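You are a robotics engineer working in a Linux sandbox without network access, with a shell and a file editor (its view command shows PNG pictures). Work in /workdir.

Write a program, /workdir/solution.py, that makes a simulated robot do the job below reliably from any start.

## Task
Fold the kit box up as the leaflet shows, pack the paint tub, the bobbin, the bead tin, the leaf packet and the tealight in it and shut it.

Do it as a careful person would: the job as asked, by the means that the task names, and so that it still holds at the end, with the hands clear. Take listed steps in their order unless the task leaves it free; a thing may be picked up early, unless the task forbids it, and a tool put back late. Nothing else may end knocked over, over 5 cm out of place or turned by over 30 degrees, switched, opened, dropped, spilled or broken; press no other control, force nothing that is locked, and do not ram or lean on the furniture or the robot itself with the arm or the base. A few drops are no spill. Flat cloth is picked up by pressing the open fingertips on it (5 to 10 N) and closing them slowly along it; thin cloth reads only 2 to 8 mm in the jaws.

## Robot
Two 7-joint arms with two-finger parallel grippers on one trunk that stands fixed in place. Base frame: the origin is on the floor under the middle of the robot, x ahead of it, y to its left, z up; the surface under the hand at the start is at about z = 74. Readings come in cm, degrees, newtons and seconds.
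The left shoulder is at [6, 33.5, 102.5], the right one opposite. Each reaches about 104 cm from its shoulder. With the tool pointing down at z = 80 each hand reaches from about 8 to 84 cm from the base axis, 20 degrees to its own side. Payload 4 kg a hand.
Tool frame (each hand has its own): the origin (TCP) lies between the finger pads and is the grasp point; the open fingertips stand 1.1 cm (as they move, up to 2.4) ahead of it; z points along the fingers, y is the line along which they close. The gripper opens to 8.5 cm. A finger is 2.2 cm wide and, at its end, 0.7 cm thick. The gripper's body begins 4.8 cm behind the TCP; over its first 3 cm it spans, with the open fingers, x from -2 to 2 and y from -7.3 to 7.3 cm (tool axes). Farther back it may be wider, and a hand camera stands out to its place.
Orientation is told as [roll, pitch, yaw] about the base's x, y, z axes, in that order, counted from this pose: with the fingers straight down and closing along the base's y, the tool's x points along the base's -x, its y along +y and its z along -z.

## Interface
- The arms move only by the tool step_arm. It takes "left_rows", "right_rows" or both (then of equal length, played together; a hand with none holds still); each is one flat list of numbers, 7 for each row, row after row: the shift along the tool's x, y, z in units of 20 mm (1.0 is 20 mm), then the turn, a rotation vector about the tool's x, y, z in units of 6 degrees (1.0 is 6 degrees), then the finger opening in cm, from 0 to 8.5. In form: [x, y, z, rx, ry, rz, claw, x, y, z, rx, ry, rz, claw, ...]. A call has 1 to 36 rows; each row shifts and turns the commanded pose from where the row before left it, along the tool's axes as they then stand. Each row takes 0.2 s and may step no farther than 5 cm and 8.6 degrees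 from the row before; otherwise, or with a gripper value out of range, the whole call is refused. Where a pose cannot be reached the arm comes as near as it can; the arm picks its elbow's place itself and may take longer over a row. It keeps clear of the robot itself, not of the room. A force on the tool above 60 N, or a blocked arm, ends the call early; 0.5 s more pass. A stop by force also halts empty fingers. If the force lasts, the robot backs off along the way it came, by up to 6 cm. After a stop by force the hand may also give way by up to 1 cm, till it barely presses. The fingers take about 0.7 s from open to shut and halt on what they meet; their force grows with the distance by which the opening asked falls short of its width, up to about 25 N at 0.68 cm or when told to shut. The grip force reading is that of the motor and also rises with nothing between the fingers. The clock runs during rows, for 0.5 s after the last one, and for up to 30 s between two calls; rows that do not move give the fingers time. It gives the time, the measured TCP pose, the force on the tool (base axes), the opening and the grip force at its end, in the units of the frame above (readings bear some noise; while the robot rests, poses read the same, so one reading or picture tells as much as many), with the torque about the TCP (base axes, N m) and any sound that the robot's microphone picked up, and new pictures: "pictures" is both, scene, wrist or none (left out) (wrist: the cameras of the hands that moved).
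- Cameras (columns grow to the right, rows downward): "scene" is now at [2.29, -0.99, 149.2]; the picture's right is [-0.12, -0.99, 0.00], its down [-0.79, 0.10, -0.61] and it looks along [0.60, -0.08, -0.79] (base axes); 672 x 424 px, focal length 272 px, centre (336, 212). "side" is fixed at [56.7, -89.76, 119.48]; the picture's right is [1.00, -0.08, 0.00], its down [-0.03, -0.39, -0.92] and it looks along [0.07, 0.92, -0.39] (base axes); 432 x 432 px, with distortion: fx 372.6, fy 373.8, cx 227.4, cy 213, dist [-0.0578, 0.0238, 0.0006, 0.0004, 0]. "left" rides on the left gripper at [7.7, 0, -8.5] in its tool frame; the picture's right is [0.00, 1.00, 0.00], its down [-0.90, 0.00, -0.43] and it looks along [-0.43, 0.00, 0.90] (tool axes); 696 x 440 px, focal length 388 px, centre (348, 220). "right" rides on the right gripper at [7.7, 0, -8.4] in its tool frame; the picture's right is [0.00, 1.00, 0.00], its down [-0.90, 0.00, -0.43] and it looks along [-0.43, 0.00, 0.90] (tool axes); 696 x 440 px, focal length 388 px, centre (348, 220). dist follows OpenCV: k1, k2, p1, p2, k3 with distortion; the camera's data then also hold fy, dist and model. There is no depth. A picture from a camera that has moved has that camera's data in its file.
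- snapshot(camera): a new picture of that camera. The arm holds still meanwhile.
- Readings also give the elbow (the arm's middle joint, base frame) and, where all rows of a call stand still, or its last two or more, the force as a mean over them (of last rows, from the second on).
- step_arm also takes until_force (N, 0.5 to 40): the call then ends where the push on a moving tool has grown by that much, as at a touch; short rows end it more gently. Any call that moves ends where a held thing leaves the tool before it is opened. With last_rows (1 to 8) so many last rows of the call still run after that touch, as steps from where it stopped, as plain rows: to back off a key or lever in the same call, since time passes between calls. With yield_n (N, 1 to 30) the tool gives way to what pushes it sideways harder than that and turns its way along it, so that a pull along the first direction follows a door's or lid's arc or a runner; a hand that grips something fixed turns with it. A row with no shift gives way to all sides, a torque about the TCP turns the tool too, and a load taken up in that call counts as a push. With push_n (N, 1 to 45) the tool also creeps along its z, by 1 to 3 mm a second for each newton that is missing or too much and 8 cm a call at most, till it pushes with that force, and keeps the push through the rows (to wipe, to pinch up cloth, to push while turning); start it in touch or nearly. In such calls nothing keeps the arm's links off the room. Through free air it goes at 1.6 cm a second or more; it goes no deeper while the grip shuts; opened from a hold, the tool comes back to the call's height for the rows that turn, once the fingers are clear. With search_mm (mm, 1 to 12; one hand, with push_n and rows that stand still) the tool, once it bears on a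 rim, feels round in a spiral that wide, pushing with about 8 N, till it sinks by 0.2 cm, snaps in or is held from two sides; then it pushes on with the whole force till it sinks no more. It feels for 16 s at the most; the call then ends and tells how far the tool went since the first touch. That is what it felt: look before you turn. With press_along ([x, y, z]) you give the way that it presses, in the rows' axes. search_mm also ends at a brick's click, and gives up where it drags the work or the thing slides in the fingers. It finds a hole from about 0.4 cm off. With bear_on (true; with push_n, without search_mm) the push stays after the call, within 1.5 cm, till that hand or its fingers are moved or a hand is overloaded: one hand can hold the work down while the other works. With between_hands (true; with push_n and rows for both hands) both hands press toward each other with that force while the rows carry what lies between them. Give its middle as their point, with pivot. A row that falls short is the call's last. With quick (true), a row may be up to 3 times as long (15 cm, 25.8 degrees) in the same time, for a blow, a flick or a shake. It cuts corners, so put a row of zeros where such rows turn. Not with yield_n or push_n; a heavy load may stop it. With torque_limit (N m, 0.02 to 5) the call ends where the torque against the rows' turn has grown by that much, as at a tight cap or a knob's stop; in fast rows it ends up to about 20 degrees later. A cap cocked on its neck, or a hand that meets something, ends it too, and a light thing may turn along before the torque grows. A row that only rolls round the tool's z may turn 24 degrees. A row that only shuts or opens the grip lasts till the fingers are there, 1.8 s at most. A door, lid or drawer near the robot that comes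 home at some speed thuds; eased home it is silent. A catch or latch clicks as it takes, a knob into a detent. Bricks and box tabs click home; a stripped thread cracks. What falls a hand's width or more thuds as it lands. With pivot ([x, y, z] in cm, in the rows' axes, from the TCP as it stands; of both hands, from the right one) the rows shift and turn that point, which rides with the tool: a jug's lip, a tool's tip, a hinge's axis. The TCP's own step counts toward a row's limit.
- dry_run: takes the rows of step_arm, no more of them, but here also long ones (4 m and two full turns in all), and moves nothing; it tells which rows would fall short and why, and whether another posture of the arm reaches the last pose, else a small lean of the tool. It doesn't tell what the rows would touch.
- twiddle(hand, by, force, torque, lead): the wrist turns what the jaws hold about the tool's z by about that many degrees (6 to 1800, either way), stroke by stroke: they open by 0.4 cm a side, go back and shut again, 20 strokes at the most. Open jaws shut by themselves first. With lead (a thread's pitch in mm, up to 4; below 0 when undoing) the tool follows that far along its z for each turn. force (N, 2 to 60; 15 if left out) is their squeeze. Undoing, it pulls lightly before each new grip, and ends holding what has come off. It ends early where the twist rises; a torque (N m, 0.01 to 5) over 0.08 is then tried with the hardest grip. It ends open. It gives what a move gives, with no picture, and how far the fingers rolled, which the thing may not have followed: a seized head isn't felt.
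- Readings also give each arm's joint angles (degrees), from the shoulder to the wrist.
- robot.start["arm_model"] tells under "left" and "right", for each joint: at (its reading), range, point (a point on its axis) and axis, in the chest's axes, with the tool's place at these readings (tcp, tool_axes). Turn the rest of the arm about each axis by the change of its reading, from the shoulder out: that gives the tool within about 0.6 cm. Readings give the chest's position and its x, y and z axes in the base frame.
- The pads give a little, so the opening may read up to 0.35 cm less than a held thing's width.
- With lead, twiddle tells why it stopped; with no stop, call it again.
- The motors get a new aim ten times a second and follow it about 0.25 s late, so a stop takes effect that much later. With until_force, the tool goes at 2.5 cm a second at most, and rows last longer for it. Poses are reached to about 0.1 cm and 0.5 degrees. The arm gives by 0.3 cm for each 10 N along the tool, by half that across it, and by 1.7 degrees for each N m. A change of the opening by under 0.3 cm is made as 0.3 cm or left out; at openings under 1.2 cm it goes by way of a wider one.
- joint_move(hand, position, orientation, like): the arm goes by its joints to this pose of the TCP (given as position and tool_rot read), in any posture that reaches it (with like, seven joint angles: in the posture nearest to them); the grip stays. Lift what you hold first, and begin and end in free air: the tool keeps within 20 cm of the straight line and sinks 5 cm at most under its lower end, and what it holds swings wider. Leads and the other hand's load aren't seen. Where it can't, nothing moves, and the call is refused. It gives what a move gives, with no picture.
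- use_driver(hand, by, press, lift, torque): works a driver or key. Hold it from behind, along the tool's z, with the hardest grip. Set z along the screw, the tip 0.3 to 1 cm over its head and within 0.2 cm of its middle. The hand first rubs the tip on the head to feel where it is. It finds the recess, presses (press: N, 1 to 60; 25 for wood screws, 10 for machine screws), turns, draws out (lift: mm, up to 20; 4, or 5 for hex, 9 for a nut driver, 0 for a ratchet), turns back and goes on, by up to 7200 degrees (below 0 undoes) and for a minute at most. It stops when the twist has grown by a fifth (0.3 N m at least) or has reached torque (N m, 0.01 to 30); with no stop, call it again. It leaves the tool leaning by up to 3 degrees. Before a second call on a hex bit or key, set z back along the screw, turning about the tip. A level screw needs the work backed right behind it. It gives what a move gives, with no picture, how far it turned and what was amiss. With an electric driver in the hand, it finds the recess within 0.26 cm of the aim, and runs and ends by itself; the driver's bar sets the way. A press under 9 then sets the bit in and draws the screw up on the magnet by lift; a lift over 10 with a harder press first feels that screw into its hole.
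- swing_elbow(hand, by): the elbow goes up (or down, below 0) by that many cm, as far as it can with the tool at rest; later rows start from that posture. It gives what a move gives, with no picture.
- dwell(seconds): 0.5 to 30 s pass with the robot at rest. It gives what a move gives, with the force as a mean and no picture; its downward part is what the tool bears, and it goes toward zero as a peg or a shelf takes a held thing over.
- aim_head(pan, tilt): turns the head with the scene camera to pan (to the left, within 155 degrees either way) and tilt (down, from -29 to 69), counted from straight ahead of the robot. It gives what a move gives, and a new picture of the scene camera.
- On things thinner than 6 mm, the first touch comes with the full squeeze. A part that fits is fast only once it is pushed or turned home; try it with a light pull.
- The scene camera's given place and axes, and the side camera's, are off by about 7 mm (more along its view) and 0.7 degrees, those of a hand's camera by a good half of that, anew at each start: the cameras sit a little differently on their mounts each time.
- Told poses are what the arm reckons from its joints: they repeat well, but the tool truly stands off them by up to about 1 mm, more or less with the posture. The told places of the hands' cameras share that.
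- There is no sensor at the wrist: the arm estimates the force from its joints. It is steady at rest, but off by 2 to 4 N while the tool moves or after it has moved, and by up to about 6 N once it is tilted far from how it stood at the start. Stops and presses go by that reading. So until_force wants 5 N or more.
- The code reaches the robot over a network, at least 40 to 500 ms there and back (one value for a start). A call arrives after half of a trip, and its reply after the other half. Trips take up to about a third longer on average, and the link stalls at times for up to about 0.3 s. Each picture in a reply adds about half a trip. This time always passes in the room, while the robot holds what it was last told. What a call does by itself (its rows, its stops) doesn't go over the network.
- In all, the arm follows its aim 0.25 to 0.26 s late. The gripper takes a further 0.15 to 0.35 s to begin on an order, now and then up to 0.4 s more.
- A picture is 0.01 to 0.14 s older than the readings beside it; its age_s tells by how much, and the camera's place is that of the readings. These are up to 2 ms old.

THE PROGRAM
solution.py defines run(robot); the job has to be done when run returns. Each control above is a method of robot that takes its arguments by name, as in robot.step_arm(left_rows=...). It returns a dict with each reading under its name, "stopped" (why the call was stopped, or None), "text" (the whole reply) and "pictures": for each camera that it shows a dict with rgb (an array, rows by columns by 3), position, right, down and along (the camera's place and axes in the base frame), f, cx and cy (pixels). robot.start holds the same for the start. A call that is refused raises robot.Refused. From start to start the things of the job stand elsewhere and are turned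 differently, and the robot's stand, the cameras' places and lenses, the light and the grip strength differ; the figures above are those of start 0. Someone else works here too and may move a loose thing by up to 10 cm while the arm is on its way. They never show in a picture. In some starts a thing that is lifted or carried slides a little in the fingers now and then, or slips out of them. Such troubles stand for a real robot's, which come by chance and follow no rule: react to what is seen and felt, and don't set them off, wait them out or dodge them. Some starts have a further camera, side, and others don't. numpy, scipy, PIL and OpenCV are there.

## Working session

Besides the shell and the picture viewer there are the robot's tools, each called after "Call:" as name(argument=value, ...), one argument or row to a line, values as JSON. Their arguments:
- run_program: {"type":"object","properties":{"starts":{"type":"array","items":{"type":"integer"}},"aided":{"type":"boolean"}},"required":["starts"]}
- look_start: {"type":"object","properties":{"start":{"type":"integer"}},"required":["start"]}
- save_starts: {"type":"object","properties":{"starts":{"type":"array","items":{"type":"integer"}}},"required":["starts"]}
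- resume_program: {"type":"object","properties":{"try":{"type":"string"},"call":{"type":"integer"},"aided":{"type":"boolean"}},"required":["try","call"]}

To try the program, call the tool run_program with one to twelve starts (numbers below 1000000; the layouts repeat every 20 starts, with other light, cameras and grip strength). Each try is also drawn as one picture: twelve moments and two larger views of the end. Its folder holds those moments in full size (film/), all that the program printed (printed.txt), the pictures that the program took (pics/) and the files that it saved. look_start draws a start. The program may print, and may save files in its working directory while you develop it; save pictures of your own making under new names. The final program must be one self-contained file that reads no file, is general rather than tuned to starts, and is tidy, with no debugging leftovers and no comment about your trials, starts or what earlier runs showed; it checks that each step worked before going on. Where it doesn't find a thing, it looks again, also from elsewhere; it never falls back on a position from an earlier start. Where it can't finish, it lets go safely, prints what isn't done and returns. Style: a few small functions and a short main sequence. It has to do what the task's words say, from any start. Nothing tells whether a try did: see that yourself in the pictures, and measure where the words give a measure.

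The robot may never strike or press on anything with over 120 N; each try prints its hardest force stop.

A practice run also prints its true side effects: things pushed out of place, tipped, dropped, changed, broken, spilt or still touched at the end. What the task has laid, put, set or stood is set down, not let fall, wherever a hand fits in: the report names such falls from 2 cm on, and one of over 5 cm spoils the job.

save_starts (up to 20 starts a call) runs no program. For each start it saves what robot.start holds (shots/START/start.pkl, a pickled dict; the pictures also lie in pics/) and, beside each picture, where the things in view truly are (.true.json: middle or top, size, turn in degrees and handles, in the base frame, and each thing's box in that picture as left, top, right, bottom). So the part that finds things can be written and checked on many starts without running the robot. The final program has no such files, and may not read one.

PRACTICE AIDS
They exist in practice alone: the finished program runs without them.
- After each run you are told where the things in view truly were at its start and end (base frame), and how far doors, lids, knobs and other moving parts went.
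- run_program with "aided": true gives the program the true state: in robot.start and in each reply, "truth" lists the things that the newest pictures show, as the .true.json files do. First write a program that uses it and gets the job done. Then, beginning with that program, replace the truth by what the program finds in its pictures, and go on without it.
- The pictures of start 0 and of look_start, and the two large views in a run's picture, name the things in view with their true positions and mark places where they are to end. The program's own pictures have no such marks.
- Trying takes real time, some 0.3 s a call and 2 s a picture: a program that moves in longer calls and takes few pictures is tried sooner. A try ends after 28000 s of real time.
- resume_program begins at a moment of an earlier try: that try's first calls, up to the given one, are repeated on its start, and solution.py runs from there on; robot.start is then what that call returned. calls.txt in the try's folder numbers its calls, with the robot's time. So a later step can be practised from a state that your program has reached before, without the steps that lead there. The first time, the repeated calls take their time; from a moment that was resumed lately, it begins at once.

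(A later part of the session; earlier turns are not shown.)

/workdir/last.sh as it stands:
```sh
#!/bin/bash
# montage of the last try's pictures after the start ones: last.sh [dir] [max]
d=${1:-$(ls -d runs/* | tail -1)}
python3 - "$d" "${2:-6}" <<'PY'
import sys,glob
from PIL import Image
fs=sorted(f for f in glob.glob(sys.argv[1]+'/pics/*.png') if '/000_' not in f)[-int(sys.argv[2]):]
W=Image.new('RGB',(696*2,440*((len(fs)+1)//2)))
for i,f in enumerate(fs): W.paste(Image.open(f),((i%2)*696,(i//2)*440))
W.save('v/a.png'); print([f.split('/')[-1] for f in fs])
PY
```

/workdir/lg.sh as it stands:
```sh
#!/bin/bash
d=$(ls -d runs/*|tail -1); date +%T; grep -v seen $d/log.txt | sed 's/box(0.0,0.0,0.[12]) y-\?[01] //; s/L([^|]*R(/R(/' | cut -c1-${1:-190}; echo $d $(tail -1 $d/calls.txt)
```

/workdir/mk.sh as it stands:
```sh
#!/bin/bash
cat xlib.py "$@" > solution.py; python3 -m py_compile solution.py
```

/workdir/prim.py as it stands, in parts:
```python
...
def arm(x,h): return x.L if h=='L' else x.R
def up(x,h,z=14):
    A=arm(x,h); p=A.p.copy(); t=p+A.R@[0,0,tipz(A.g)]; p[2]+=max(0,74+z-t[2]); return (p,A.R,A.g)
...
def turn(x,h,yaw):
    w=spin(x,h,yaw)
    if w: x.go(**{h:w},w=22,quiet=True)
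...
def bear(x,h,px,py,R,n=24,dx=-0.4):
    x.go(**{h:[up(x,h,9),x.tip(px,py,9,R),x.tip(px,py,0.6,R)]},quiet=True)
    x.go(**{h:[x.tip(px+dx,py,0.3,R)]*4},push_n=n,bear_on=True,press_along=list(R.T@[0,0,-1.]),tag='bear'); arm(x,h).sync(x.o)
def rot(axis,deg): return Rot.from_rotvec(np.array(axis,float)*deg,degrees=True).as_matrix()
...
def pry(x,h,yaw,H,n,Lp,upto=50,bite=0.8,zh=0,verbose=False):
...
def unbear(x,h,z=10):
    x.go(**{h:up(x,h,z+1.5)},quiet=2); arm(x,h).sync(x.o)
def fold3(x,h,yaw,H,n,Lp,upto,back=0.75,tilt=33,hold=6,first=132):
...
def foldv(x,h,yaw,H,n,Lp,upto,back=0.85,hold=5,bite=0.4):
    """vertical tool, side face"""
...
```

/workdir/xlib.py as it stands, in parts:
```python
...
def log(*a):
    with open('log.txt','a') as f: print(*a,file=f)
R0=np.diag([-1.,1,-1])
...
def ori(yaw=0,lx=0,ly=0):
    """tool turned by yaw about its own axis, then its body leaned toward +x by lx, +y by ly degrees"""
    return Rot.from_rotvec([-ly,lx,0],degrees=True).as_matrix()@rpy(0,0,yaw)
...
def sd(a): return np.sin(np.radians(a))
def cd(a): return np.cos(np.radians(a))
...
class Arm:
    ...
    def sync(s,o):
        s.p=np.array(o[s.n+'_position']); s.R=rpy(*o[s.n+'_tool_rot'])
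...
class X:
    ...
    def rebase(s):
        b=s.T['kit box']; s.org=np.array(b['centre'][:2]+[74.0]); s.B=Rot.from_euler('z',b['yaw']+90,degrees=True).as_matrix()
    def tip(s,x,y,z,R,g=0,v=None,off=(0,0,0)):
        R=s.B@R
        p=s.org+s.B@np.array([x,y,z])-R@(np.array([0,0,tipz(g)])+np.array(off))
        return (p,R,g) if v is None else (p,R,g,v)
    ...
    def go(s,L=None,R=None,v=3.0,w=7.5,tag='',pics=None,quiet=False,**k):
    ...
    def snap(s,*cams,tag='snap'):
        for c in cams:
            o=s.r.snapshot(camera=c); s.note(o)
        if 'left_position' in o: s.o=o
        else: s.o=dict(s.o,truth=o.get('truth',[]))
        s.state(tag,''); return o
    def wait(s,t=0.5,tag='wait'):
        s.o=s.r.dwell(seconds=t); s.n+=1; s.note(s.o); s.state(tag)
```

View /workdir/v/a.png

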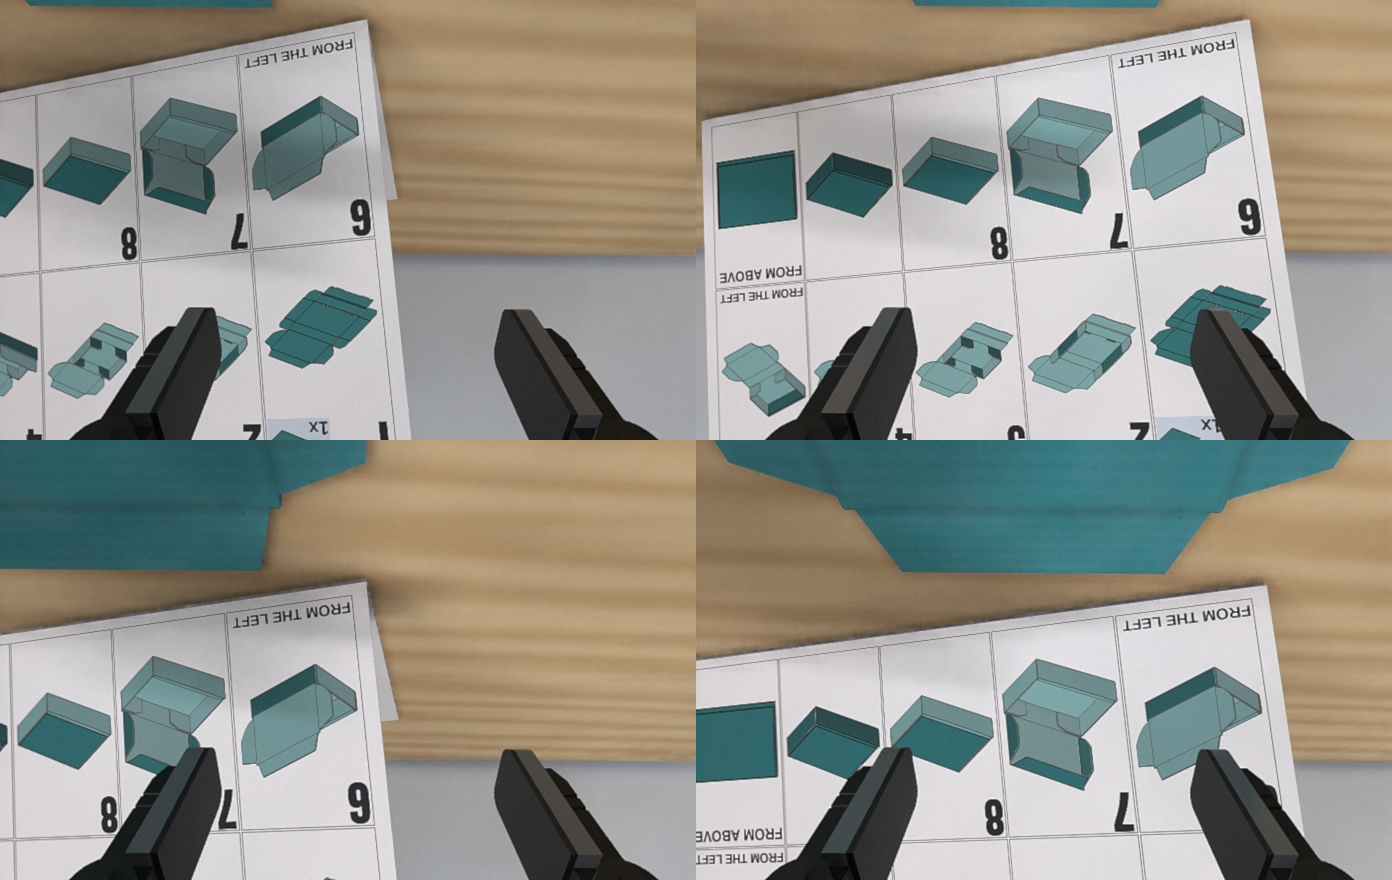

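```bash
cd /workdir
cat >> prim.py <<'E'
def tilt_pose(x,t,g,dx=0,Y=-3,lift=0,depth=2.6,ly=-45):
    """hand on the front wall with the tray tilted by t about the back hinge"""
    Q=rot([0,1,0],t); B=np.array([7.15,0,0.0]); R=ori(-90,0,ly)
    p=np.array([-6.78,Y,depth])+lift*-R[:,2]
    return x.tip(*(B+Q@(p-B)+[dx,0,0]),Q@R,g)
def lid_pt(b,l,u):
    a=b+l; return np.array([7.15,0.125])+4.95*np.array([cd(b),sd(b)])+u*np.array([cd(a),sd(a)])+0.125*np.array([sd(a),-cd(a)])
E
cat > e21.py <<'E'
def run(robot):
    x=X(robot); T=x.tip; x.snap('scene'); x.rebase(); x.R.yaw=0; x.L.yaw=270
    pry(x,'R',0,(25.4,1),(1,0),4.0); x.rebase()
    foldv(x,'R',0,(25.4,1),(1,0),4.0,172)
    x.go(R=T(22,-8,12,ori(0)),pics='both',tag='look')
    unbear(x,'L'); x.go(L=T(17,14,10,ori(270)),quiet=True); turn(x,'L',0); turn(x,'R',-270)
    bear(x,'R',18,-2,ori(-270,0,-20),32); x.rebase()
    pry(x,'L',0,(19,9.2),(0,1),4.1); x.rebase()
    fold3(x,'L',0,(19,9.2),(0,1),4.1,156,hold=4)
    x.go(L=T(10,18,16,ori(0,0,10)),quiet=True); unbear(x,'R',12); x.go(R=T(5,-10,14,ori(-270)),quiet=True); turn(x,'R',-90)
    x.snap('scene'); x.rebase()
    P=lambda *a,**k:tilt_pose(x,*a,**k)
    x.go(R=[P(0,4,lift=10),P(0,4,lift=10),P(0,4),P(0,0),P(0,0)],v=2,tag='pinch')
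    for a,b in ((5,30),(35,60),(65,90)):
        x.go(R=[P(t,0,dx=-5*t/90) for t in range(a,b+1,5)],v=1.5,w=4,tag=f'tilt{b}',pics='scene')
    x.wait(3)
    x.go(R=[P(t,0,dx=-5) for t in range(85,44,-5)],v=1.5,w=4,tag='tilt45',pics='scene')
    x.go(R=[P(t,0,dx=-5*t/45) for t in range(40,-1,-5)],v=1.5,w=4,tag='flat',pics='scene')
    x.go(R=[P(0,4),P(0,4),P(0,4,lift=10)],v=2,tag='free',pics='both')
E
./mk.sh prim.py e21.py
```

```text
(no output)
```

Call:
resume_program(
  try="040_start9",
  call=144,
  aided=true,
)

```text
start 9: the program ran to its end; ended at 519 s after 44 calls; force stops 2, the hardest at 63 N; side effects: none; picture: runs/041_start9/film.png
truly, at the start (base frame, cm): kit box middle [52.5, -18.0, 74.1], turned -90.0 degrees; paint tub middle [61.0, 16.0, 76.4], turned -90.0 degrees; kit box inside top [52.7, -18.0, 74.3], turned -90.0 degrees; bobbin middle [61.0, 6.0, 76.1], turned -90.0 degrees; bead tin middle [53.5, 11.0, 76.0], turned -90.0 degrees; leaf packet middle [46.0, 16.0, 75.9], turned -90.0 degrees; tealight middle [46.0, 5.5, 76.4], turned -90.0 degrees; kit box right side middle [52.5, -30.1, 74.1], turned to 0.0 degrees (shut 90.0, open 0.0); kit box right front ear middle [42.8, -30.1, 74.1], turned to -0.0 degrees (shut 90.0, open 0.0); goods work board middle [53.5, 11.0, 74.4], turned -90.0 degrees; kit box front wall middle [42.9, -18.0, 74.1], turned to -0.0 degrees (shut 90.0, open 0.0); kit box wall top middle [40.1, -18.0, 74.1], turned to -0.0 degrees (shut 90.0, open 0.0); kit box inner wall middle [37.4, -18.0, 74.1], turned to -0.0 degrees (shut 90.0, open 0.0); kit box right back ear middle [62.1, -30.1, 74.1], turned to 0.0 degrees (shut 90.0, open 0.0); kit box back wall middle [62.2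, -18.0, 74.1], turned to -0.0 degrees (shut 90.0, open 0.0); kit box left side middle [52.5, -5.9, 74.1], turned to 0.0 degrees (shut 90.0, open 0.0)
truly, at the end (base frame, cm): kit box middle [44.7, -16.9, 74.1], turned -94.0 degrees; paint tub middle [61.0, 16.0, 76.4], turned -90.0 degrees; kit box inside top [44.8, -16.9, 74.3], turned -94.0 degrees; bobbin middle [61.0, 6.0, 76.1], turned -90.0 degrees; bead tin middle [53.5, 11.0, 76.0], turned -90.0 degrees; leaf packet middle [46.0, 16.0, 75.9], turned -90.0 degrees; tealight middle [46.0, 5.5, 76.4], turned -90.0 degrees; kit box right front ear middle [37.4, -23.2, 76.7], turned to 89.6 degrees (shut 90.0, open 0.0); kit box right side middle [44.0, -26.5, 76.6], turned to 88.5 degrees (shut 90.0, open 0.0); kit box wall top middle [37.8, -16.4, 79.2], turned to 72.8 degrees (shut 90.0, open 0.0); kit box inner wall middle [38.2, -16.4, 76.8], turned to 106.0 degrees (shut 90.0, open 0.0); kit box front wall middle [37.5, -16.4, 76.6], turned to 89.7 degrees (shut 90.0, open 0.0); kit box right back ear middle [51.7, -24.4, 76.7], turned to 74.0 degrees (shut 90.0, open 0.0); kit box left lid wing middle [63.9, -7.1, 76.9], turned to 0.4 degrees (shut 90.0, open 0.0); kit box left back ear middle [52.8, -10.3, 76.7], turned to 72.6 degrees (shut 90.0, open 0.0); kit box left side middle [45.3, -7.2, 76.6], turned to 88.5 degrees (shut 90.0, open 0.0)
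truly, parts that move: kit box right side turns from 90 (shut) to 0 (open) degrees: 0 at the start, 0 to 90.2 on the way, 88.5 at the end; kit box right front ear turns from 90 (shut) to 0 (open) degrees: -0 at the start, -0 to 89.6 on the way, 89.6 at the end; kit box front wall turns from 90 (shut) to 0 (open) degrees: -0 at the start, -0 to 90.6 on the way, 89.7 at the end; kit box wall top turns from 90 (shut) to 0 (open) degrees: -0 at the start, -0 to 87.5 on the way, 72.8 at the end; kit box inner wall turns from 90 (shut) to 0 (open) degrees: -0 at the start, -0 to 107.5 on the way, 106 at the end; kit box right back ear turns from 90 (shut) to 0 (open) degrees: 0 at the start, 0 to 74 on the way, 74 at the end; kit box back wall turns from 90 (shut) to 0 (open) degrees: -0 at the start, -0.1 to 14.6 on the way, 1.3 at the end; kit box left side turns from 90 (shut) to 0 (open) degrees: 0 at the start, 0 to 89.3 on the way, 88.5 at the end
```

```bash
cd /workdir; ./lg.sh 200; ./last.sh "" 6
```

```text
07:53:29
[snap] #0 | LS=89 RS=90 LBE=73 RBE=67 RW=87 box(0.0,0.0,0.2) y-3  
z0=-0.03 r0=4.02
[pry] #5 R(29.25,0.71,2.87) e(0.6,-0.3,0.4) F(10.8,-3.0,4.4) | FL=44 box(-0.3,0.3,0.2) y-4  
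[off] #6 R(31.90,1.04,2.97) F(1.2,-0.3,-1.1) | FL=18 box(-0.3,0.3,0.2) y-4  
[fold] #8 R(26.67,0.98,3.16) F(5.2,0.8,-1.8) | FL=90 box(0.0,0.0,0.2) y-4  
[over] #9 R(23.49,0.99,0.78) F(2.1,0.2,3.0) | FL=170 box(0.0,0.0,0.2) y-4  
[wait] #10 R(23.46,0.99,0.70) F(2.4,-0.1,3.0) | FL=172 box(0.0,0.0,0.2) y-4  
[release] #11 R(27.94,1.11,6.96) F(1.3,-0.8,-1.5) | FL=101 box(0.0,0.0,0.2) y-4  
[look] #12 R(21.93,-7.95,12.04) F(0.5,-0.2,-0.5) |  box(0.0,0.0,0.2) y-4  
[bear] #18 R(17.99,-2.10,0.58) e(0.4,-0.1,0.3) F(-4.2,-0.9,31.2) |  box(0.0,0.0,0.2) y-4  
z0=-0.20 r0=2.70
[pry] #23 L(19.03,10.63,2.41) F(-0.3,0.1,-1.2) |  box(0.0,0.0,0.2) y-4  
[off] #24 L(19.00,15.52,3.25) F(-0.5,-1.7,0.8) |  box(0.0,0.0,0.2) y-4  
[fold] #26 L(19.02,7.65,2.40) F(-0.2,1.2,0.2) |  box(0.0,0.0,0.2) y-4  
[over] #27 L(19.00,7.17,1.92) F(-0.3,1.6,-0.1) |  box(0.0,0.0,0.2) y-4  
[over] #28 L(18.96,6.77,1.21) F(0.2,-0.4,-0.4) |  box(0.0,0.0,0.2) y-4  
[wait] #29 R(18.01,-2.10,0.58) F(-4.8,-0.9,32.9) |  box(0.0,0.0,0.2) y-4  
[release] #30 L(19.06,12.79,5.82) F(-0.6,0.1,-1.3) |  box(0.0,0.0,0.2) y-4  
[snap] #34 | FW=89 WT=87 IW=92 box(0.0,0.0,0.2) y-4  
[pinch] #35 R(-6.72,-2.99,2.50) F(0.6,-0.9,1.0) g0.96 | IW=93 box(0.2,0.0,0.2) y-4  
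[tilt30] #36 R(-5.05,-3.07,9.45) e(0.2,-0.1,0.3) F(0.0,-0.7,3.8) g1.08 | RS=89 FW=90 BW=9 box(0.2,0.0,4.5) y-4 tilt25  
[tilt60] #37 R(-0.98,-3.00,14.08) e(-0.1,-0.0,0.8) F(-5.3,-3.3,13.5) g1.72 | RBE=69 BW=10 box(2.6,-0.2,7.6) y-3 tilt43  
[tilt90] #38 R(4.32,-2.69,17.55) e(-0.4,0.4,3.9) F(0.0,-0.4,7.5) g1.88 | RBE=71 WT=79 IW=101 BW=12 box(5.8,-0.1,10.2) y-5 tilt62 stopped in row 12 (right hand): the force on the tool passed its limit 
[wait] #39 R(4.33,-2.69,17.53) F(0.3,-0.1,7.5) g1.88 | RBE=72 BW=13 box(5.7,-0.1,10.2) y-5 tilt62  ['stops so far: 1, the hardest at 63 N']
[tilt45] #40 R(3.57,-2.69,17.24) e(9.9,-0.4,4.6) F(0.3,-3.3,6.4) g1.96 | LBE=74 RBE=73 WT=74 IW=107 BW=15 box(5.2,0.0,9.9) y-5 tilt61 stopped in row 5 (right hand): the force on the tool passed its li
[flat] #41 R(-7.32,-2.77,2.57) e(-0.5,0.2,-0.0) F(-1.2,0.7,1.3) g0.96 | LBE=73 IW=108 BW=1 box(-0.5,0.4,0.3) y-4 tilt1  ['stops so far: 2, the hardest at 63 N']
[free] #42 R(-7.15,-9.85,9.49) e(-0.3,0.2,-0.2) F(0.5,0.7,-0.5) g4.04 | RFE=90 IW=106 box(-0.4,0.3,0.1) y-4  ['stops so far: 2, the hardest at 63 N']
runs/041_start9 188 518.4 s step_arm
['232_scene.png', '233_scene.png', '235_scene.png', '236_scene.png', '237_right.png', '237_scene.png']
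```

View /workdir/v/a.png

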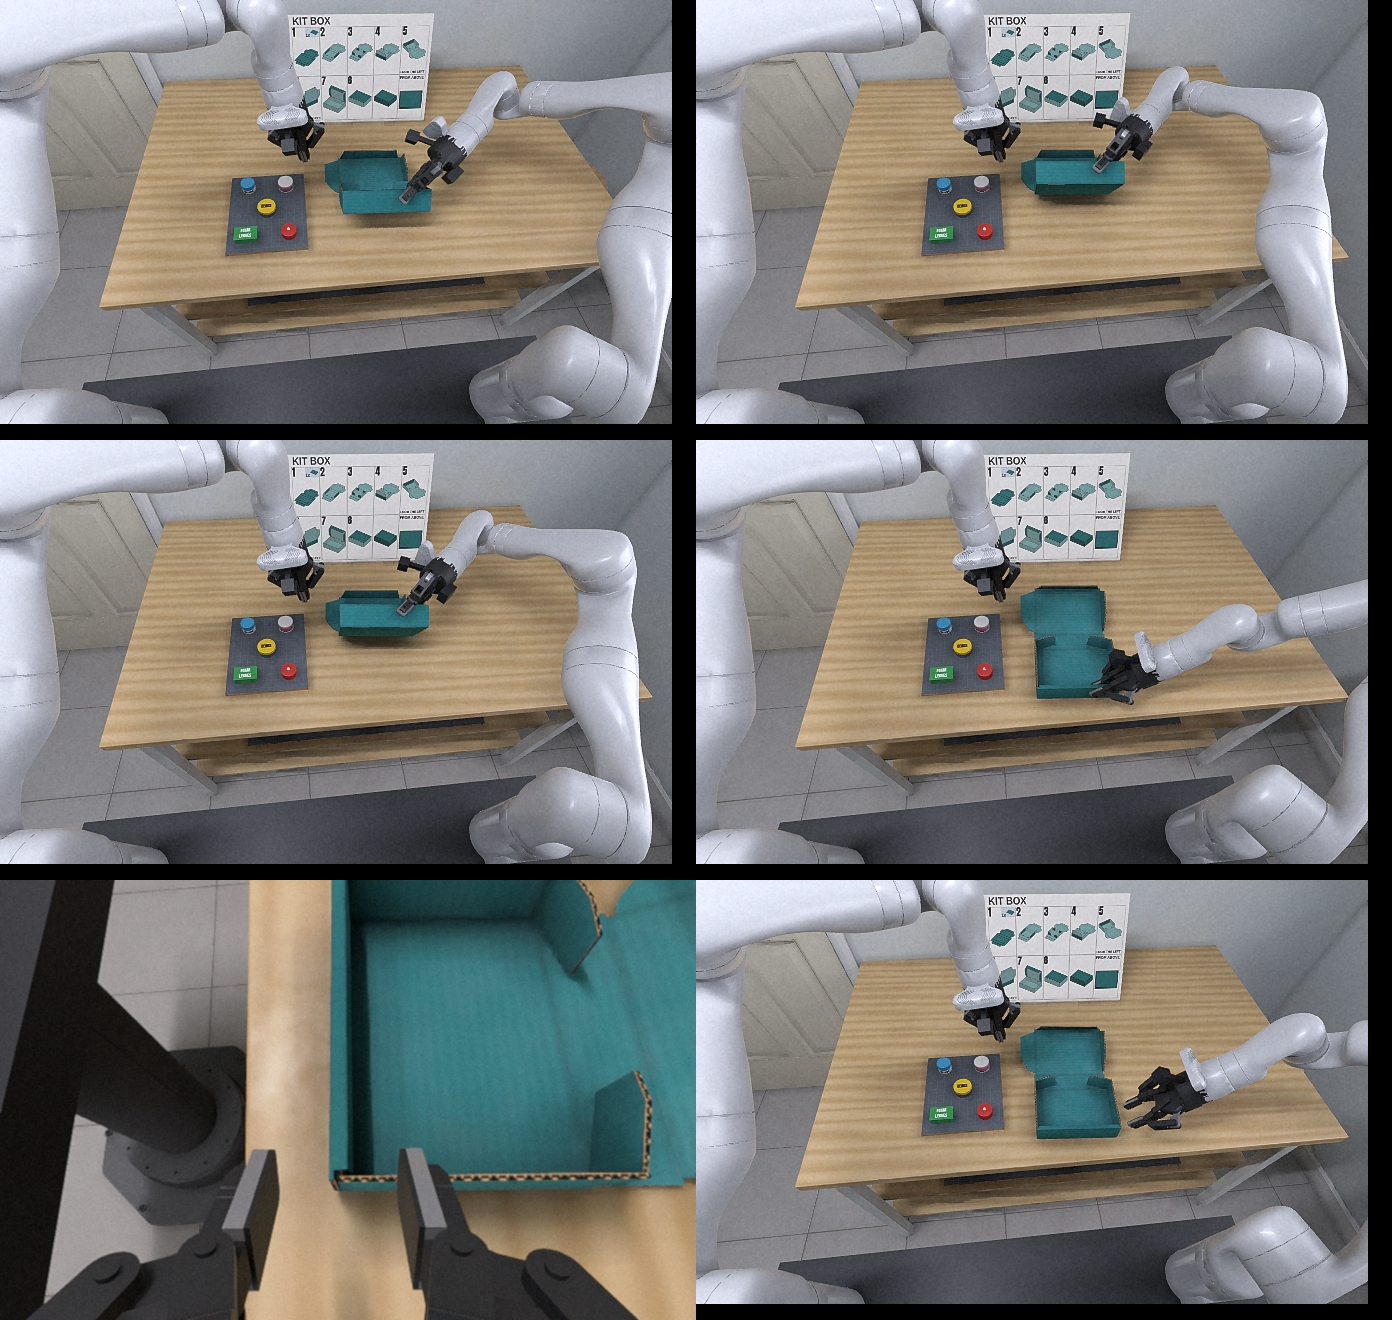

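```bash
cd /workdir
cat > e22.py <<'E'
def trial(x,h,yaw,s,tl):
    A=arm(x,h); n=np.array([0,s,0.]); Z=np.array([0,0,1.]); H=np.array([0,s*9.65,0]); R0=ori(yaw); R=ori(yaw,0,s*tl); Lp=4.85
    off=(-round(R0[:,0]@n)*1.1,-round(R0[:,1]@n)*0.7,0)
    P=lambda r,z,v=None:x.tip(*(H+n*r+Z*z),R,0,v,off); pos=lambda:np.array(x.o[A.n+'_position']); F=lambda:np.array(x.o[A.n+'_contact_force'])
    x.go(**{h:[P(Lp+1,1.5),P(Lp+1,0.5),P(Lp+1,0.5)]},quiet=2); f0=F()
    x.go(**{h:P(Lp+1,-0.6,0.2)},until_force=5,quiet=2); z0=pos()[2]-P(0,0)[0][2]; out=[]
    for dz in (-0.2,-0.08,0.0,0.06,0.12,0.18):
        x.go(**{h:[P(Lp+0.6,0.6),P(Lp+0.6,z0+dz),P(Lp+0.6,z0+dz),P(Lp-0.7,z0+dz,0.3)]},quiet=2)
        d=pos()-P(Lp,z0)[0]; f=F()-f0; out.append(f'{dz:+.2f}:r{d@(x.B@n):+.2f} z{d[2]:+.2f} F{f@n:.0f},{f[2]:.0f}')
        x.go(**{h:P(Lp+0.6,z0+dz)},quiet=2)
    log(h,yaw,tl,f'z0={z0:.2f}',' | '.join(out)); x.go(**{h:P(Lp+1,3)},quiet=2); x.snap('scene'); x.rebase()
def run(robot):
    x=X(robot); T=x.tip
    x.go(L=T(0,8,12,ori(0,0,25)),R=T(0,-18,12,ori()),quiet=True)
    bear(x,'L',0,3,ori(0,0,25),35); x.rebase()
    for yaw in (0,-270):
        turn(x,'R',yaw)
        for tl in (0,-4): trial(x,'R',yaw,-1,tl)
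    unbear(x,'L'); x.go(L=T(0,15,9,ori(0,0,0)),R=T(0,-10,9,ori(-270)),quiet=True)
    bear(x,'R',0,-3,ori(-270,0,-20),35); x.rebase()
    for yaw in (0,270):
        turn(x,'L',yaw)
        for tl in (0,-4): trial(x,'L',yaw,1,tl)
E
./mk.sh prim.py e22.py
```

```text
(no output)
```

Call:
run_program(
  starts=[9],
  aided=true,
)

```text
start 9: the program ran to its end; ended at 234 s after 137 calls; force stops 0; side effects: kit box is still touched; picture: runs/042_start9/film.png
truly, at the start (base frame, cm): kit box middle [52.5, -18.0, 74.1], turned -90.0 degrees; paint tub middle [61.0, 16.0, 76.4], turned -90.0 degrees; kit box inside top [52.7, -18.0, 74.3], turned -90.0 degrees; bobbin middle [61.0, 6.0, 76.1], turned -90.0 degrees; bead tin middle [53.5, 11.0, 76.0], turned -90.0 degrees; leaf packet middle [46.0, 16.0, 75.9], turned -90.0 degrees; tealight middle [46.0, 5.5, 76.4], turned -90.0 degrees; kit box right side middle [52.5, -30.1, 74.1], turned to 0.0 degrees (shut 90.0, open 0.0); kit box right front ear middle [42.8, -30.1, 74.1], turned to -0.0 degrees (shut 90.0, open 0.0); goods work board middle [53.5, 11.0, 74.4], turned -90.0 degrees; kit box front wall middle [42.9, -18.0, 74.1], turned to -0.0 degrees (shut 90.0, open 0.0); kit box wall top middle [40.1, -18.0, 74.1], turned to -0.0 degrees (shut 90.0, open 0.0); kit box inner wall middle [37.4, -18.0, 74.1], turned to -0.0 degrees (shut 90.0, open 0.0); kit box right back ear middle [62.1, -30.1, 74.1], turned to 0.0 degrees (shut 90.0, open 0.0); kit box back wall middle [62.2, -18.0, 74.1], turned to -0.0 degrees (shut 90.0, open 0.0); kit box left side middle [52.5, -5.9, 74.1], turned to 0.0 degrees (shut 90.0, open 0.0)
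truly, at the end (base frame, cm): kit box middle [52.9, -18.3, 74.1], turned -91.0 degrees; paint tub middle [61.0, 16.0, 76.4], turned -90.0 degrees; kit box inside top [53.0, -18.3, 74.3], turned -91.0 degrees; bobbin middle [61.0, 6.0, 76.1], turned -90.0 degrees; bead tin middle [53.5, 11.0, 76.0], turned -90.0 degrees; leaf packet middle [46.0, 16.0, 75.9], turned -90.0 degrees; tealight middle [46.0, 5.5, 76.4], turned -90.0 degrees; kit box left side middle [53.0, -6.2, 74.1], turned to 0.0 degrees (shut 90.0, open 0.0); kit box right side middle [52.7, -30.4, 74.2], turned to 0.3 degrees (shut 90.0, open 0.0); kit box back wall middle [62.5, -18.4, 74.1], turned to 0.0 degrees (shut 90.0, open 0.0); kit box front wall middle [43.2, -18.2, 74.2], turned to 0.0 degrees (shut 90.0, open 0.0); kit box left back ear middle [62.6, -6.3, 74.2], turned to 0.0 degrees (shut 90.0, open 0.0); kit box left front ear middle [43.3, -6.1, 74.2], turned to 0.0 degrees (shut 90.0, open 0.0); kit box right back ear middle [62.3, -30.5, 74.2], turned to 0.0 degrees (shut 90.0, open 0.0); kit box right front ear middle [43.0, -30.3, 74.2], turned to 0.0 degrees (shut 90.0, open 0.0); kit box wall top middle [40.4, -18.2, 74.2], turned to -0.0 degrees (shut 90.0, open 0.0)
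truly, parts that move: kit box right side turns from 90 (shut) to 0 (open) degrees: 0 at the start, 0 to 0.6 on the way, 0.3 at the end; kit box right front ear turns from 90 (shut) to 0 (open) degrees: -0 at the start, -0 to -0 on the way, 0 at the end; kit box front wall turns from 90 (shut) to 0 (open) degrees: -0 at the start, -0 to -0 on the way, 0 at the end; kit box wall top turns from 90 (shut) to 0 (open) degrees: -0 at the start, -0 to -0 on the way, -0 at the end; kit box inner wall turns from 90 (shut) to 0 (open) degrees: -0 at the start, -0 to -0 on the way, -0 at the end; kit box right back ear turns from 90 (shut) to 0 (open) degrees: 0 at the start, 0 to 0 on the way, 0 at the end; kit box back wall turns from 90 (shut) to 0 (open) degrees: -0 at the start, -0 to -0 on the way, 0 at the end; kit box left side turns from 90 (shut) to 0 (open) degrees: 0 at the start, 0 to 0.1 on the way, 0 at the end
```

```bash
cd /workdir; ./lg.sh 260
```

```text
08:01:37
[bear] #3 L(-0.15,2.95,0.10) e(0.2,-0.0,-0.2) F(-4.1,9.8,29.8) |  box(0.1,-0.1,0.1) y0  
R 0 0 z0=-0.03 -0.20:r-0.08 z+0.01 F8,5 | -0.08:r-0.08 z+0.01 F8,1 | +0.00:r-0.08 z+0.00 F8,0 | +0.06:r-0.07 z+0.06 F8,-2 | +0.12:r-0.49 z+0.30 F2,2 | +0.18:r-0.58 z+0.30 F2,1
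[snap] #18 |  box(0.1,-0.1,0.1) y0  
R 0 -4 z0=-0.04 -0.20:r-0.07 z-0.03 F7,5 | -0.08:r-0.08 z+0.00 F7,2 | +0.00:r-0.07 z+0.00 F7,0 | +0.06:r-0.55 z+0.26 F1,5 | +0.12:r-0.64 z+0.27 F0,3 | +0.18:r-0.63 z+0.29 F-0,2
[snap] #33 |  box(0.0,-0.1,0.1) y0  
R -270 0 z0=-0.02 -0.20:r+0.05 z+0.03 F11,6 | -0.08:r+0.02 z+0.03 F12,4 | +0.00:r+0.04 z+0.00 F12,2 | +0.06:r+0.07 z+0.06 F12,3 | +0.12:r+0.03 z+0.13 F11,2 | +0.18:r+0.05 z+0.17 F11,2
[snap] #49 |  box(0.1,-0.1,0.1) y0  
R -270 -4 z0=-0.03 -0.20:r+0.02 z+0.02 F11,4 | -0.08:r+0.02 z+0.02 F11,0 | +0.00:r+0.00 z+0.05 F10,0 | +0.06:r+0.01 z+0.17 F10,-1 | +0.12:r+0.01 z+0.16 F9,-0 | +0.18:r+0.00 z+0.24 F11,-0
[snap] #64 |   
[bear] #68 R(-0.03,-3.07,0.59) e(0.3,-0.1,0.3) F(-2.2,-0.9,34.3) |  box(-0.1,0.1,0.1) y-1  
L 0 0 z0=-0.17 -0.20:r-0.07 z+0.00 F8,6 | -0.08:r-0.12 z+0.01 F10,5 | +0.00:r-0.08 z+0.01 F10,4 | +0.06:r-0.55 z+0.29 F3,4 | +0.12:r-0.64 z+0.28 F2,3 | +0.18:r-0.63 z+0.26 F3,3
[snap] #83 |   
L 0 -4 z0=-0.18 -0.20:r-0.07 z-0.01 F10,6 | -0.08:r-0.10 z+0.00 F12,4 | +0.00:r-0.10 z+0.00 F11,3 | +0.06:r-0.75 z+0.26 F4,4 | +0.12:r-0.74 z+0.26 F2,4 | +0.18:r-0.74 z+0.27 F2,2
[snap] #98 |  box(0.1,0.0,0.1) y-1  
L 270 0 z0=-0.10 -0.20:r-0.03 z+0.00 F12,4 | -0.08:r-0.03 z+0.01 F11,3 | +0.00:r-0.02 z+0.02 F11,3 | +0.06:r-0.04 z+0.08 F11,2 | +0.12:r-0.04 z+0.14 F10,1 | +0.18:r-0.05 z+0.14 F9,1
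[snap] #114 |   
L 270 -4 z0=-0.08 -0.20:r-0.02 z-0.02 F11,5 | -0.08:r-0.03 z+0.00 F12,3 | +0.00:r-0.05 z+0.01 F11,0 | +0.06:r-0.05 z+0.07 F10,1 | +0.12:r-0.06 z+0.11 F9,2 | +0.18:r-0.05 z+0.15 F9,1
[snap] #129 |  box(0.1,0.0,0.1) y-1  
runs/042_start9 137 233.9 s snapshot
```

```bash
cd /workdir
cat >> prim.py <<'E'
def back_pry(x,h,yaw,s,upto=62,r=4.0,bite=0.65):
    A=arm(x,h); pos=lambda:np.array(x.o[A.n+'_position'])
    def P(b,y,z=0,v=None): return x.tip(7.15+r*cd(b),s*y,z+r*sd(b),ori(yaw,-b/3),0,v,(-1.1,0,0))
    x.go(**{h:[up(x,h,8),P(0,10.6,8),P(0,10.6,0.5)]},quiet=True)
    x.go(**{h:P(0,10.6,-0.5,0.2)},until_force=5,quiet=2); z0=pos()[2]-P(0,0)[0][2]
    x.go(**{h:[P(0,8.5,z0,0.2)]},until_force=7,quiet=2); y0=s*(x.B.T@(pos()-P(0,0)[0]))[1]; log(f'z0={z0:.2f} y0={y0:.2f}')
    x.go(**{h:[P(0,y0-bite,z0)]*2+[P(b,y0-bite,z0) for b in np.linspace(0,upto/2,8)]},v=0.5,tag='bpry')
    x.go(**{h:[P(b,y0-bite,z0) for b in np.linspace(upto/2,upto,8)]},v=0.5,tag='bpry',pics='scene')
    x.go(**{h:[P(b,y0-bite,z0) for b in np.linspace(upto,35,5)]+[P(35,y0+1,z0),P(35,17,z0+1)]},v=1,tag='off')
def back_push(x,h,yaw,s,u=5.0):
    R=ori(yaw,0,s*58)
    def P(b,l=0,y=11.0,v=None):
        c=lid_pt(b,l,u); a=b+l; w=0.9*sd(a)+2.3*max(0,cd(a))
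        return x.tip(c[0]+w*sd(a),s*y,max(1.3,c[1]-w*cd(a)),R,0,v)
    x.go(**{h:[x.tip(16,s*18,6,R),P(15,0,16),P(15)]},v=2,tag='under')
    x.go(**{h:[P(b,min(12,(b-15)/2)) for b in range(20,61,5)]},v=1,tag='b60',pics='scene')
    x.go(**{h:[P(b,12) for b in range(65,91,5)]+[P(90,25)]},v=1,tag='b90',pics='scene'); x.wait(2)
    x.go(**{h:[P(b) for b in range(90,29,-10)]+[P(30,0,17)]},v=1.5,tag='off',pics='scene')
E
cat > e23.py <<'E'
def run(robot):
    x=X(robot); T=x.tip; x.snap('scene'); x.rebase(); x.R.yaw=0; x.L.yaw=270
    x.go(R=T(10,-16,12,ori(0)),quiet=True); turn(x,'R',-270)
    bear(x,'L',1.5,1,ori(270,-15,25),35); x.snap('scene'); x.rebase()
    back_pry(x,'R',-270,-1); x.rebase()
    x.go(R=T(14,-20,12,ori(-270)),quiet=True); turn(x,'R',-90)
    back_push(x,'R',-90,-1); x.rebase()
    x.go(R=T(14,-22,14,ori(-90)),quiet=True); turn(x,'R',0)
    unbear(x,'L',16); R=ori(270,-5,25)
    C=lambda b,r=11.5:T(7.15+r*cd(b)-0.5*sd(b),2,0.6+r*sd(b),R)
    x.go(L=[C(85),C(70)]+[C(b) for b in range(65,-1,-5)],v=1.5,tag='rock',pics='scene')
    x.go(L=[C(0)]*4,push_n=35,bear_on=True,press_along=list(R.T@[0,0,-1.]),tag='bear',pics='both'); x.L.sync(x.o)
    log([t for t in x.o['truth'] if t['name'] in('kit box','kit box lid','kit box back wall')])
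E
./mk.sh prim.py e23.py
```

```text
(no output)
```

Call:
resume_program(
  try="039_start9",
  call=115,
  aided=true,
)

```text
start 9: the program ran to its end; ended at 377 s after 24 calls; force stops 0; side effects: kit box lid is still touched; picture: runs/043_start9/film.png
truly, at the start (base frame, cm): kit box middle [52.5, -18.0, 74.1], turned -90.0 degrees; paint tub middle [61.0, 16.0, 76.4], turned -90.0 degrees; kit box inside top [52.7, -18.0, 74.3], turned -90.0 degrees; bobbin middle [61.0, 6.0, 76.1], turned -90.0 degrees; bead tin middle [53.5, 11.0, 76.0], turned -90.0 degrees; leaf packet middle [46.0, 16.0, 75.9], turned -90.0 degrees; tealight middle [46.0, 5.5, 76.4], turned -90.0 degrees; kit box right side middle [52.5, -30.1, 74.1], turned to 0.0 degrees (shut 90.0, open 0.0); kit box right front ear middle [42.8, -30.1, 74.1], turned to -0.0 degrees (shut 90.0, open 0.0); goods work board middle [53.5, 11.0, 74.4], turned -90.0 degrees; kit box front wall middle [42.9, -18.0, 74.1], turned to -0.0 degrees (shut 90.0, open 0.0); kit box wall top middle [40.1, -18.0, 74.1], turned to -0.0 degrees (shut 90.0, open 0.0); kit box inner wall middle [37.4, -18.0, 74.1], turned to -0.0 degrees (shut 90.0, open 0.0); kit box right back ear middle [62.1, -30.1, 74.1], turned to 0.0 degrees (shut 90.0, open 0.0); kit box back wall middle [62.2, -18.0, 74.1], turned to -0.0 degrees (shut 90.0, open 0.0); kit box left side middle [52.5, -5.9, 74.1], turned to 0.0 degrees (shut 90.0, open 0.0)
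truly, at the end (base frame, cm): kit box middle [45.9, -18.3, 74.2], turned -92.0 degrees; paint tub middle [61.0, 16.0, 76.4], turned -90.0 degrees; kit box inside top [46.1, -18.3, 74.3], turned -92.0 degrees; bobbin middle [61.0, 6.0, 76.1], turned -90.0 degrees; bead tin middle [53.5, 11.0, 76.0], turned -90.0 degrees; leaf packet middle [46.0, 16.0, 75.9], turned -90.0 degrees; tealight middle [46.0, 5.5, 76.4], turned -90.0 degrees; kit box lid middle [64.6, -18.8, 74.1], turned to 0.0 degrees (shut 90.0, open 0.0); kit box left lid wing middle [65.2, -7.8, 74.1], turned to 0.1 degrees (shut 90.0, open 0.0); kit box lid flap middle [73.3, -19.0, 74.1], turned to 0.0 degrees (shut 90.0, open 0.0); kit box back wall middle [55.5, -18.5, 74.1], turned to -0.0 degrees (shut 90.0, open 0.0); kit box left back ear middle [53.7, -11.4, 76.6], turned to 72.6 degrees (shut 90.0, open 0.0); kit box right lid wing middle [64.6, -29.9, 74.1], turned to 0.0 degrees (shut 90.0, open 0.0); kit box right back ear middle [53.6, -25.6, 76.6], turned to 67.4 degrees (shut 90.0, open 0.0); kit box left side middle [46.2, -8.6, 76.6], turned to 89.3 degrees (shut 90.0, open 0.0); kit box right side middle [45.6, -28.0, 76.6], turned to 89.4 degrees (shut 90.0, open 0.0)
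truly, parts that move: kit box right side turns from 90 (shut) to 0 (open) degrees: 0 at the start, 0 to 90.2 on the way, 89.4 at the end; kit box right front ear turns from 90 (shut) to 0 (open) degrees: -0 at the start, -0 to -0 on the way, -0 at the end; kit box front wall turns from 90 (shut) to 0 (open) degrees: -0 at the start, -0 to 89.4 on the way, 89.4 at the end; kit box wall top turns from 90 (shut) to 0 (open) degrees: -0 at the start, -0 to 87.3 on the way, 87.3 at the end; kit box inner wall turns from 90 (shut) to 0 (open) degrees: -0 at the start, -0 to 91.9 on the way, 91.9 at the end; kit box right back ear turns from 90 (shut) to 0 (open) degrees: 0 at the start, 0 to 67.4 on the way, 67.4 at the end; kit box back wall turns from 90 (shut) to 0 (open) degrees: -0 at the start, -0.1 to -0 on the way, -0 at the end; kit box left side turns from 90 (shut) to 0 (open) degrees: 0 at the start, 0 to 89.3 on the way, 89.3 at the end
```

```bash
cd /workdir; ./lg.sh 400; ./last.sh "" 6
```

```text
08:04:45
[snap] #0 | LS=89 RS=90 LBE=73 RBE=67 FW=89 WT=87 IW=92  
[bear] #4 L(1.56,1.06,0.64) e(0.4,0.1,0.3) F(-4.3,7.5,34.9) |  box(0.1,-0.1,0.1) y-1  
[snap] #4 |  box(0.1,-0.1,0.1) y-1  
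z0=-0.00 y0=9.68
[bpry] #8 R(10.58,-10.13,2.04) F(0.1,-0.1,-1.4) |   
[bpry] #9 R(9.06,-10.13,3.50) F(0.1,-0.4,-2.2) |   
[off] #10 R(10.47,-18.10,3.29) F(-0.4,1.2,-1.3) |   
[under] #13 R(17.41,-10.97,1.24) F(0.2,-0.3,-0.8) |  box(0.1,0.0,0.1) y-1  
[b60] #14 R(12.81,-10.94,8.56) F(-0.4,-0.3,-1.1) |  box(0.1,-0.1,0.1) y-1  
[b90] #15 R(5.96,-10.98,10.05) F(0.9,-1.1,-1.3) |  box(0.1,-0.1,0.1) y-1  
[wait] #16 R(5.99,-10.96,10.05) F(0.9,-1.0,-1.4) |  box(0.1,-0.1,0.1) y-1  
[off] #17 R(17.08,-16.97,2.87) F(-0.3,-0.8,0.0) |  box(0.1,-0.1,0.1) y-1  
[rock] #21 L(18.67,2.00,0.63) F(1.2,0.6,0.7) |  box(-0.2,0.1,0.2) y-1  
[bear] #22 L(18.81,1.76,0.53) e(0.1,-0.2,-0.1) F(-7.6,7.6,27.4) |  box(0.0,-0.1,0.2) y-2  
[{'name': 'kit box', 'centre': [45.9, -18.3, 74.2], 'size': [19.3, 14.3, 0.3], 'yaw': -92.0, 'tilt': 0, 'foot_top_z': [74.0, 74.3]}, {'name': 'kit box lid', 'centre': [64.6, -18.8, 74.1], 'moves': 'turns', 'axis': [-0.03, -1.0, 0.0], 'pivot': [58.0, -18.6, 74.1], 'now': 0.0, 'shut_open': [90.0, 0.0]}, {'name': 'kit box back wall', 'centre': [55.5, -18.5, 74.1], 'moves': 'turns', 'axis': [-0.03, -1
runs/043_start9 139 376.8 s step_arm
['172_scene.png', '173_scene.png', '175_scene.png', '179_scene.png', '180_left.png', '180_scene.png']
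```

```bash
cd /workdir
cat >> prim.py <<'E'
def ear3(x,h,yaw,s,e,side=84,start=-50,upto=165,r=4.2,hh=1.8,hold=10):
    a=np.array([0,s*cd(side),sd(side)]); m=np.array([0,-s*sd(side),cd(side)]); H=np.array([e*6.85,s*9.65,0.125]); ex=np.array([e,0,0])
    R=ori(yaw,0,s*(90-side))
    def C(f,d=0,v=None):
        nn=np.array(ex*sd(f)-m*cd(f)); w=0.125+1.1*abs(nn@R[:,0])+0.8*abs(nn@R[:,1])
        return x.tip(*(H+a*(hh+d)+r*(ex*cd(f)+m*sd(f))+nn*w),R,0,v)
    x.go(**{h:[up(x,h,8),C(start,6),C(start,0.5)]},quiet=True)
    x.go(**{h:[C(f) for f in np.arange(start,upto+1,(upto-start)/int((upto-start)/10))]+[C(upto)]*hold},v=1,tag='ear',pics='wrist')
    x.go(**{h:[C(f) for f in np.linspace(upto,75,7)]+[C(70,6)]},v=2,tag='release',pics='wrist')
E
cat > e24.py <<'E'
def run(robot):
    x=X(robot); T=x.tip; x.snap('scene'); x.rebase(); x.R.yaw=0; x.L.yaw=270
    x.go(R=T(10,-16,12,ori(0)),L=T(0,10,12,ori(270)),quiet=True); turn(x,'R',-270)
    bear(x,'R',0,-3,ori(-270,0,-20),25); x.rebase()
    ear3(x,'L',270,1,1,89,40)
    x.go(L=T(0,12,12,ori(270)),quiet=True); unbear(x,'R'); x.go(R=T(8,-14,12,ori(-270)),quiet=True)
    bear(x,'L',1.5,2,ori(270,-15,25),35); x.snap('scene'); x.rebase()
    ear3(x,'R',-270,-1,1,89,40)
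    back_pry(x,'R',-270,-1); x.rebase()
    x.go(R=T(14,-20,12,ori(-270)),quiet=True); turn(x,'R',-90)
    back_push(x,'R',-90,-1); x.rebase()
    x.go(R=T(14,-22,14,ori(-90)),quiet=True); turn(x,'R',0)
    unbear(x,'L',16); R=ori(270,-5,25)
    C=lambda b,r=11.5:T(7.15+r*cd(b)-0.5*sd(b),2,0.6+r*sd(b),R)
    x.go(L=[C(85),C(70)]+[C(b) for b in range(65,-1,-5)],v=1.5,tag='rock',pics='scene')
    x.go(L=[C(0)]*4,push_n=35,bear_on=True,press_along=list(R.T@[0,0,-1.]),tag='bear',pics='both'); x.L.sync(x.o)
    log([(t['centre'],t.get('pivot'),t.get('axis')) for t in x.o['truth'] if t['name'] in('kit box','kit box lid','kit box back wall')])
E
./mk.sh prim.py e24.py
```

```text
(no output)
```

Call:
resume_program(
  try="039_start9",
  call=115,
  aided=true,
)

```text
start 9: the program ran to its end; ended at 412 s after 35 calls; force stops 0; side effects: kit box lid is still touched; picture: runs/044_start9/film.png
truly, at the start (base frame, cm): kit box middle [52.5, -18.0, 74.1], turned -90.0 degrees; paint tub middle [61.0, 16.0, 76.4], turned -90.0 degrees; kit box inside top [52.7, -18.0, 74.3], turned -90.0 degrees; bobbin middle [61.0, 6.0, 76.1], turned -90.0 degrees; bead tin middle [53.5, 11.0, 76.0], turned -90.0 degrees; leaf packet middle [46.0, 16.0, 75.9], turned -90.0 degrees; tealight middle [46.0, 5.5, 76.4], turned -90.0 degrees; kit box right side middle [52.5, -30.1, 74.1], turned to 0.0 degrees (shut 90.0, open 0.0); kit box right front ear middle [42.8, -30.1, 74.1], turned to -0.0 degrees (shut 90.0, open 0.0); goods work board middle [53.5, 11.0, 74.4], turned -90.0 degrees; kit box front wall middle [42.9, -18.0, 74.1], turned to -0.0 degrees (shut 90.0, open 0.0); kit box wall top middle [40.1, -18.0, 74.1], turned to -0.0 degrees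 (shut 90.0, open 0.0); kit box inner wall middle [37.4, -18.0, 74.1], turned to -0.0 degrees (shut 90.0, open 0.0); kit box right back ear middle [62.1, -30.1, 74.1], turned to 0.0 degrees (shut 90.0, open 0.0); kit box back wall middle [62.2, -18.0, 74.1], turned to -0.0 degrees (shut 90.0, open 0.0); kit box left side middle [52.5, -5.9, 74.1], turned to 0.0 degrees (shut 90.0, open 0.0)
truly, at the end (base frame, cm): kit box middle [45.8, -18.1, 74.2], turned -91.0 degrees; paint tub middle [61.0, 16.0, 76.4], turned -90.0 degrees; kit box inside top [46.0, -18.1, 74.3], turned -91.0 degrees; bobbin middle [61.0, 6.0, 76.1], turned -90.0 degrees; bead tin middle [53.5, 11.0, 76.0], turned -90.0 degrees; leaf packet middle [46.0, 16.0, 75.9], turned -90.0 degrees; tealight middle [46.0, 5.5, 76.4], turned -90.0 degrees; kit box lid middle [64.5, -18.5, 74.1], turned to 0.0 degrees (shut 90.0, open 0.0); kit box left lid wing middle [65.0, -7.5, 74.2], turned to 0.1 degrees (shut 90.0, open 0.0); kit box lid flap middle [73.2, -18.7, 74.1], turned to 0.0 degrees (shut 90.0, open 0.0); kit box back wall middle [55.4, -18.3, 74.1], turned to -0.0 degrees (shut 90.0, open 0.0); kit box left back ear middle [52.6, -11.3, 76.6], turned to 93.1 degrees (shut 90.0, open 0.0); kit box right lid wing middle [64.6, -29.6, 74.1], turned to 0.0 degrees (shut 90.0, open 0.0); kit box right back ear middle [52.3, -25.2, 76.6], turned to 93.9 degrees (shut 90.0, open 0.0); kit box left side middle [46.0, -8.5, 76.6], turned to 89.3 degrees (shut 90.0, open 0.0); kit box right side middle [45.6, -27.8, 76.6], turned to 90.3 degrees (shut 90.0, open 0.0)
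truly, parts that move: kit box right side turns from 90 (shut) to 0 (open) degrees: 0 at the start, 0 to 90.3 on the way, 90.3 at the end; kit box right front ear turns from 90 (shut) to 0 (open) degrees: -0 at the start, -0 to -0 on the way, -0 at the end; kit box front wall turns from 90 (shut) to 0 (open) degrees: -0 at the start, -0 to 89.4 on the way, 89.4 at the end; kit box wall top turns from 90 (shut) to 0 (open) degrees: -0 at the start, -0 to 87.3 on the way, 87.3 at the end; kit box inner wall turns from 90 (shut) to 0 (open) degrees: -0 at the start, -0 to 91.9 on the way, 91.9 at the end; kit box right back ear turns from 90 (shut) to 0 (open) degrees: 0 at the start, 0 to 165.3 on the way, 93.9 at the end; kit box back wall turns from 90 (shut) to 0 (open) degrees: -0 at the start, -0.1 to 0.1 on the way, -0 at the end; kit box left side turns from 90 (shut) to 0 (open) degrees: 0 at the start, 0 to 89.3 on the way, 89.3 at the end
```

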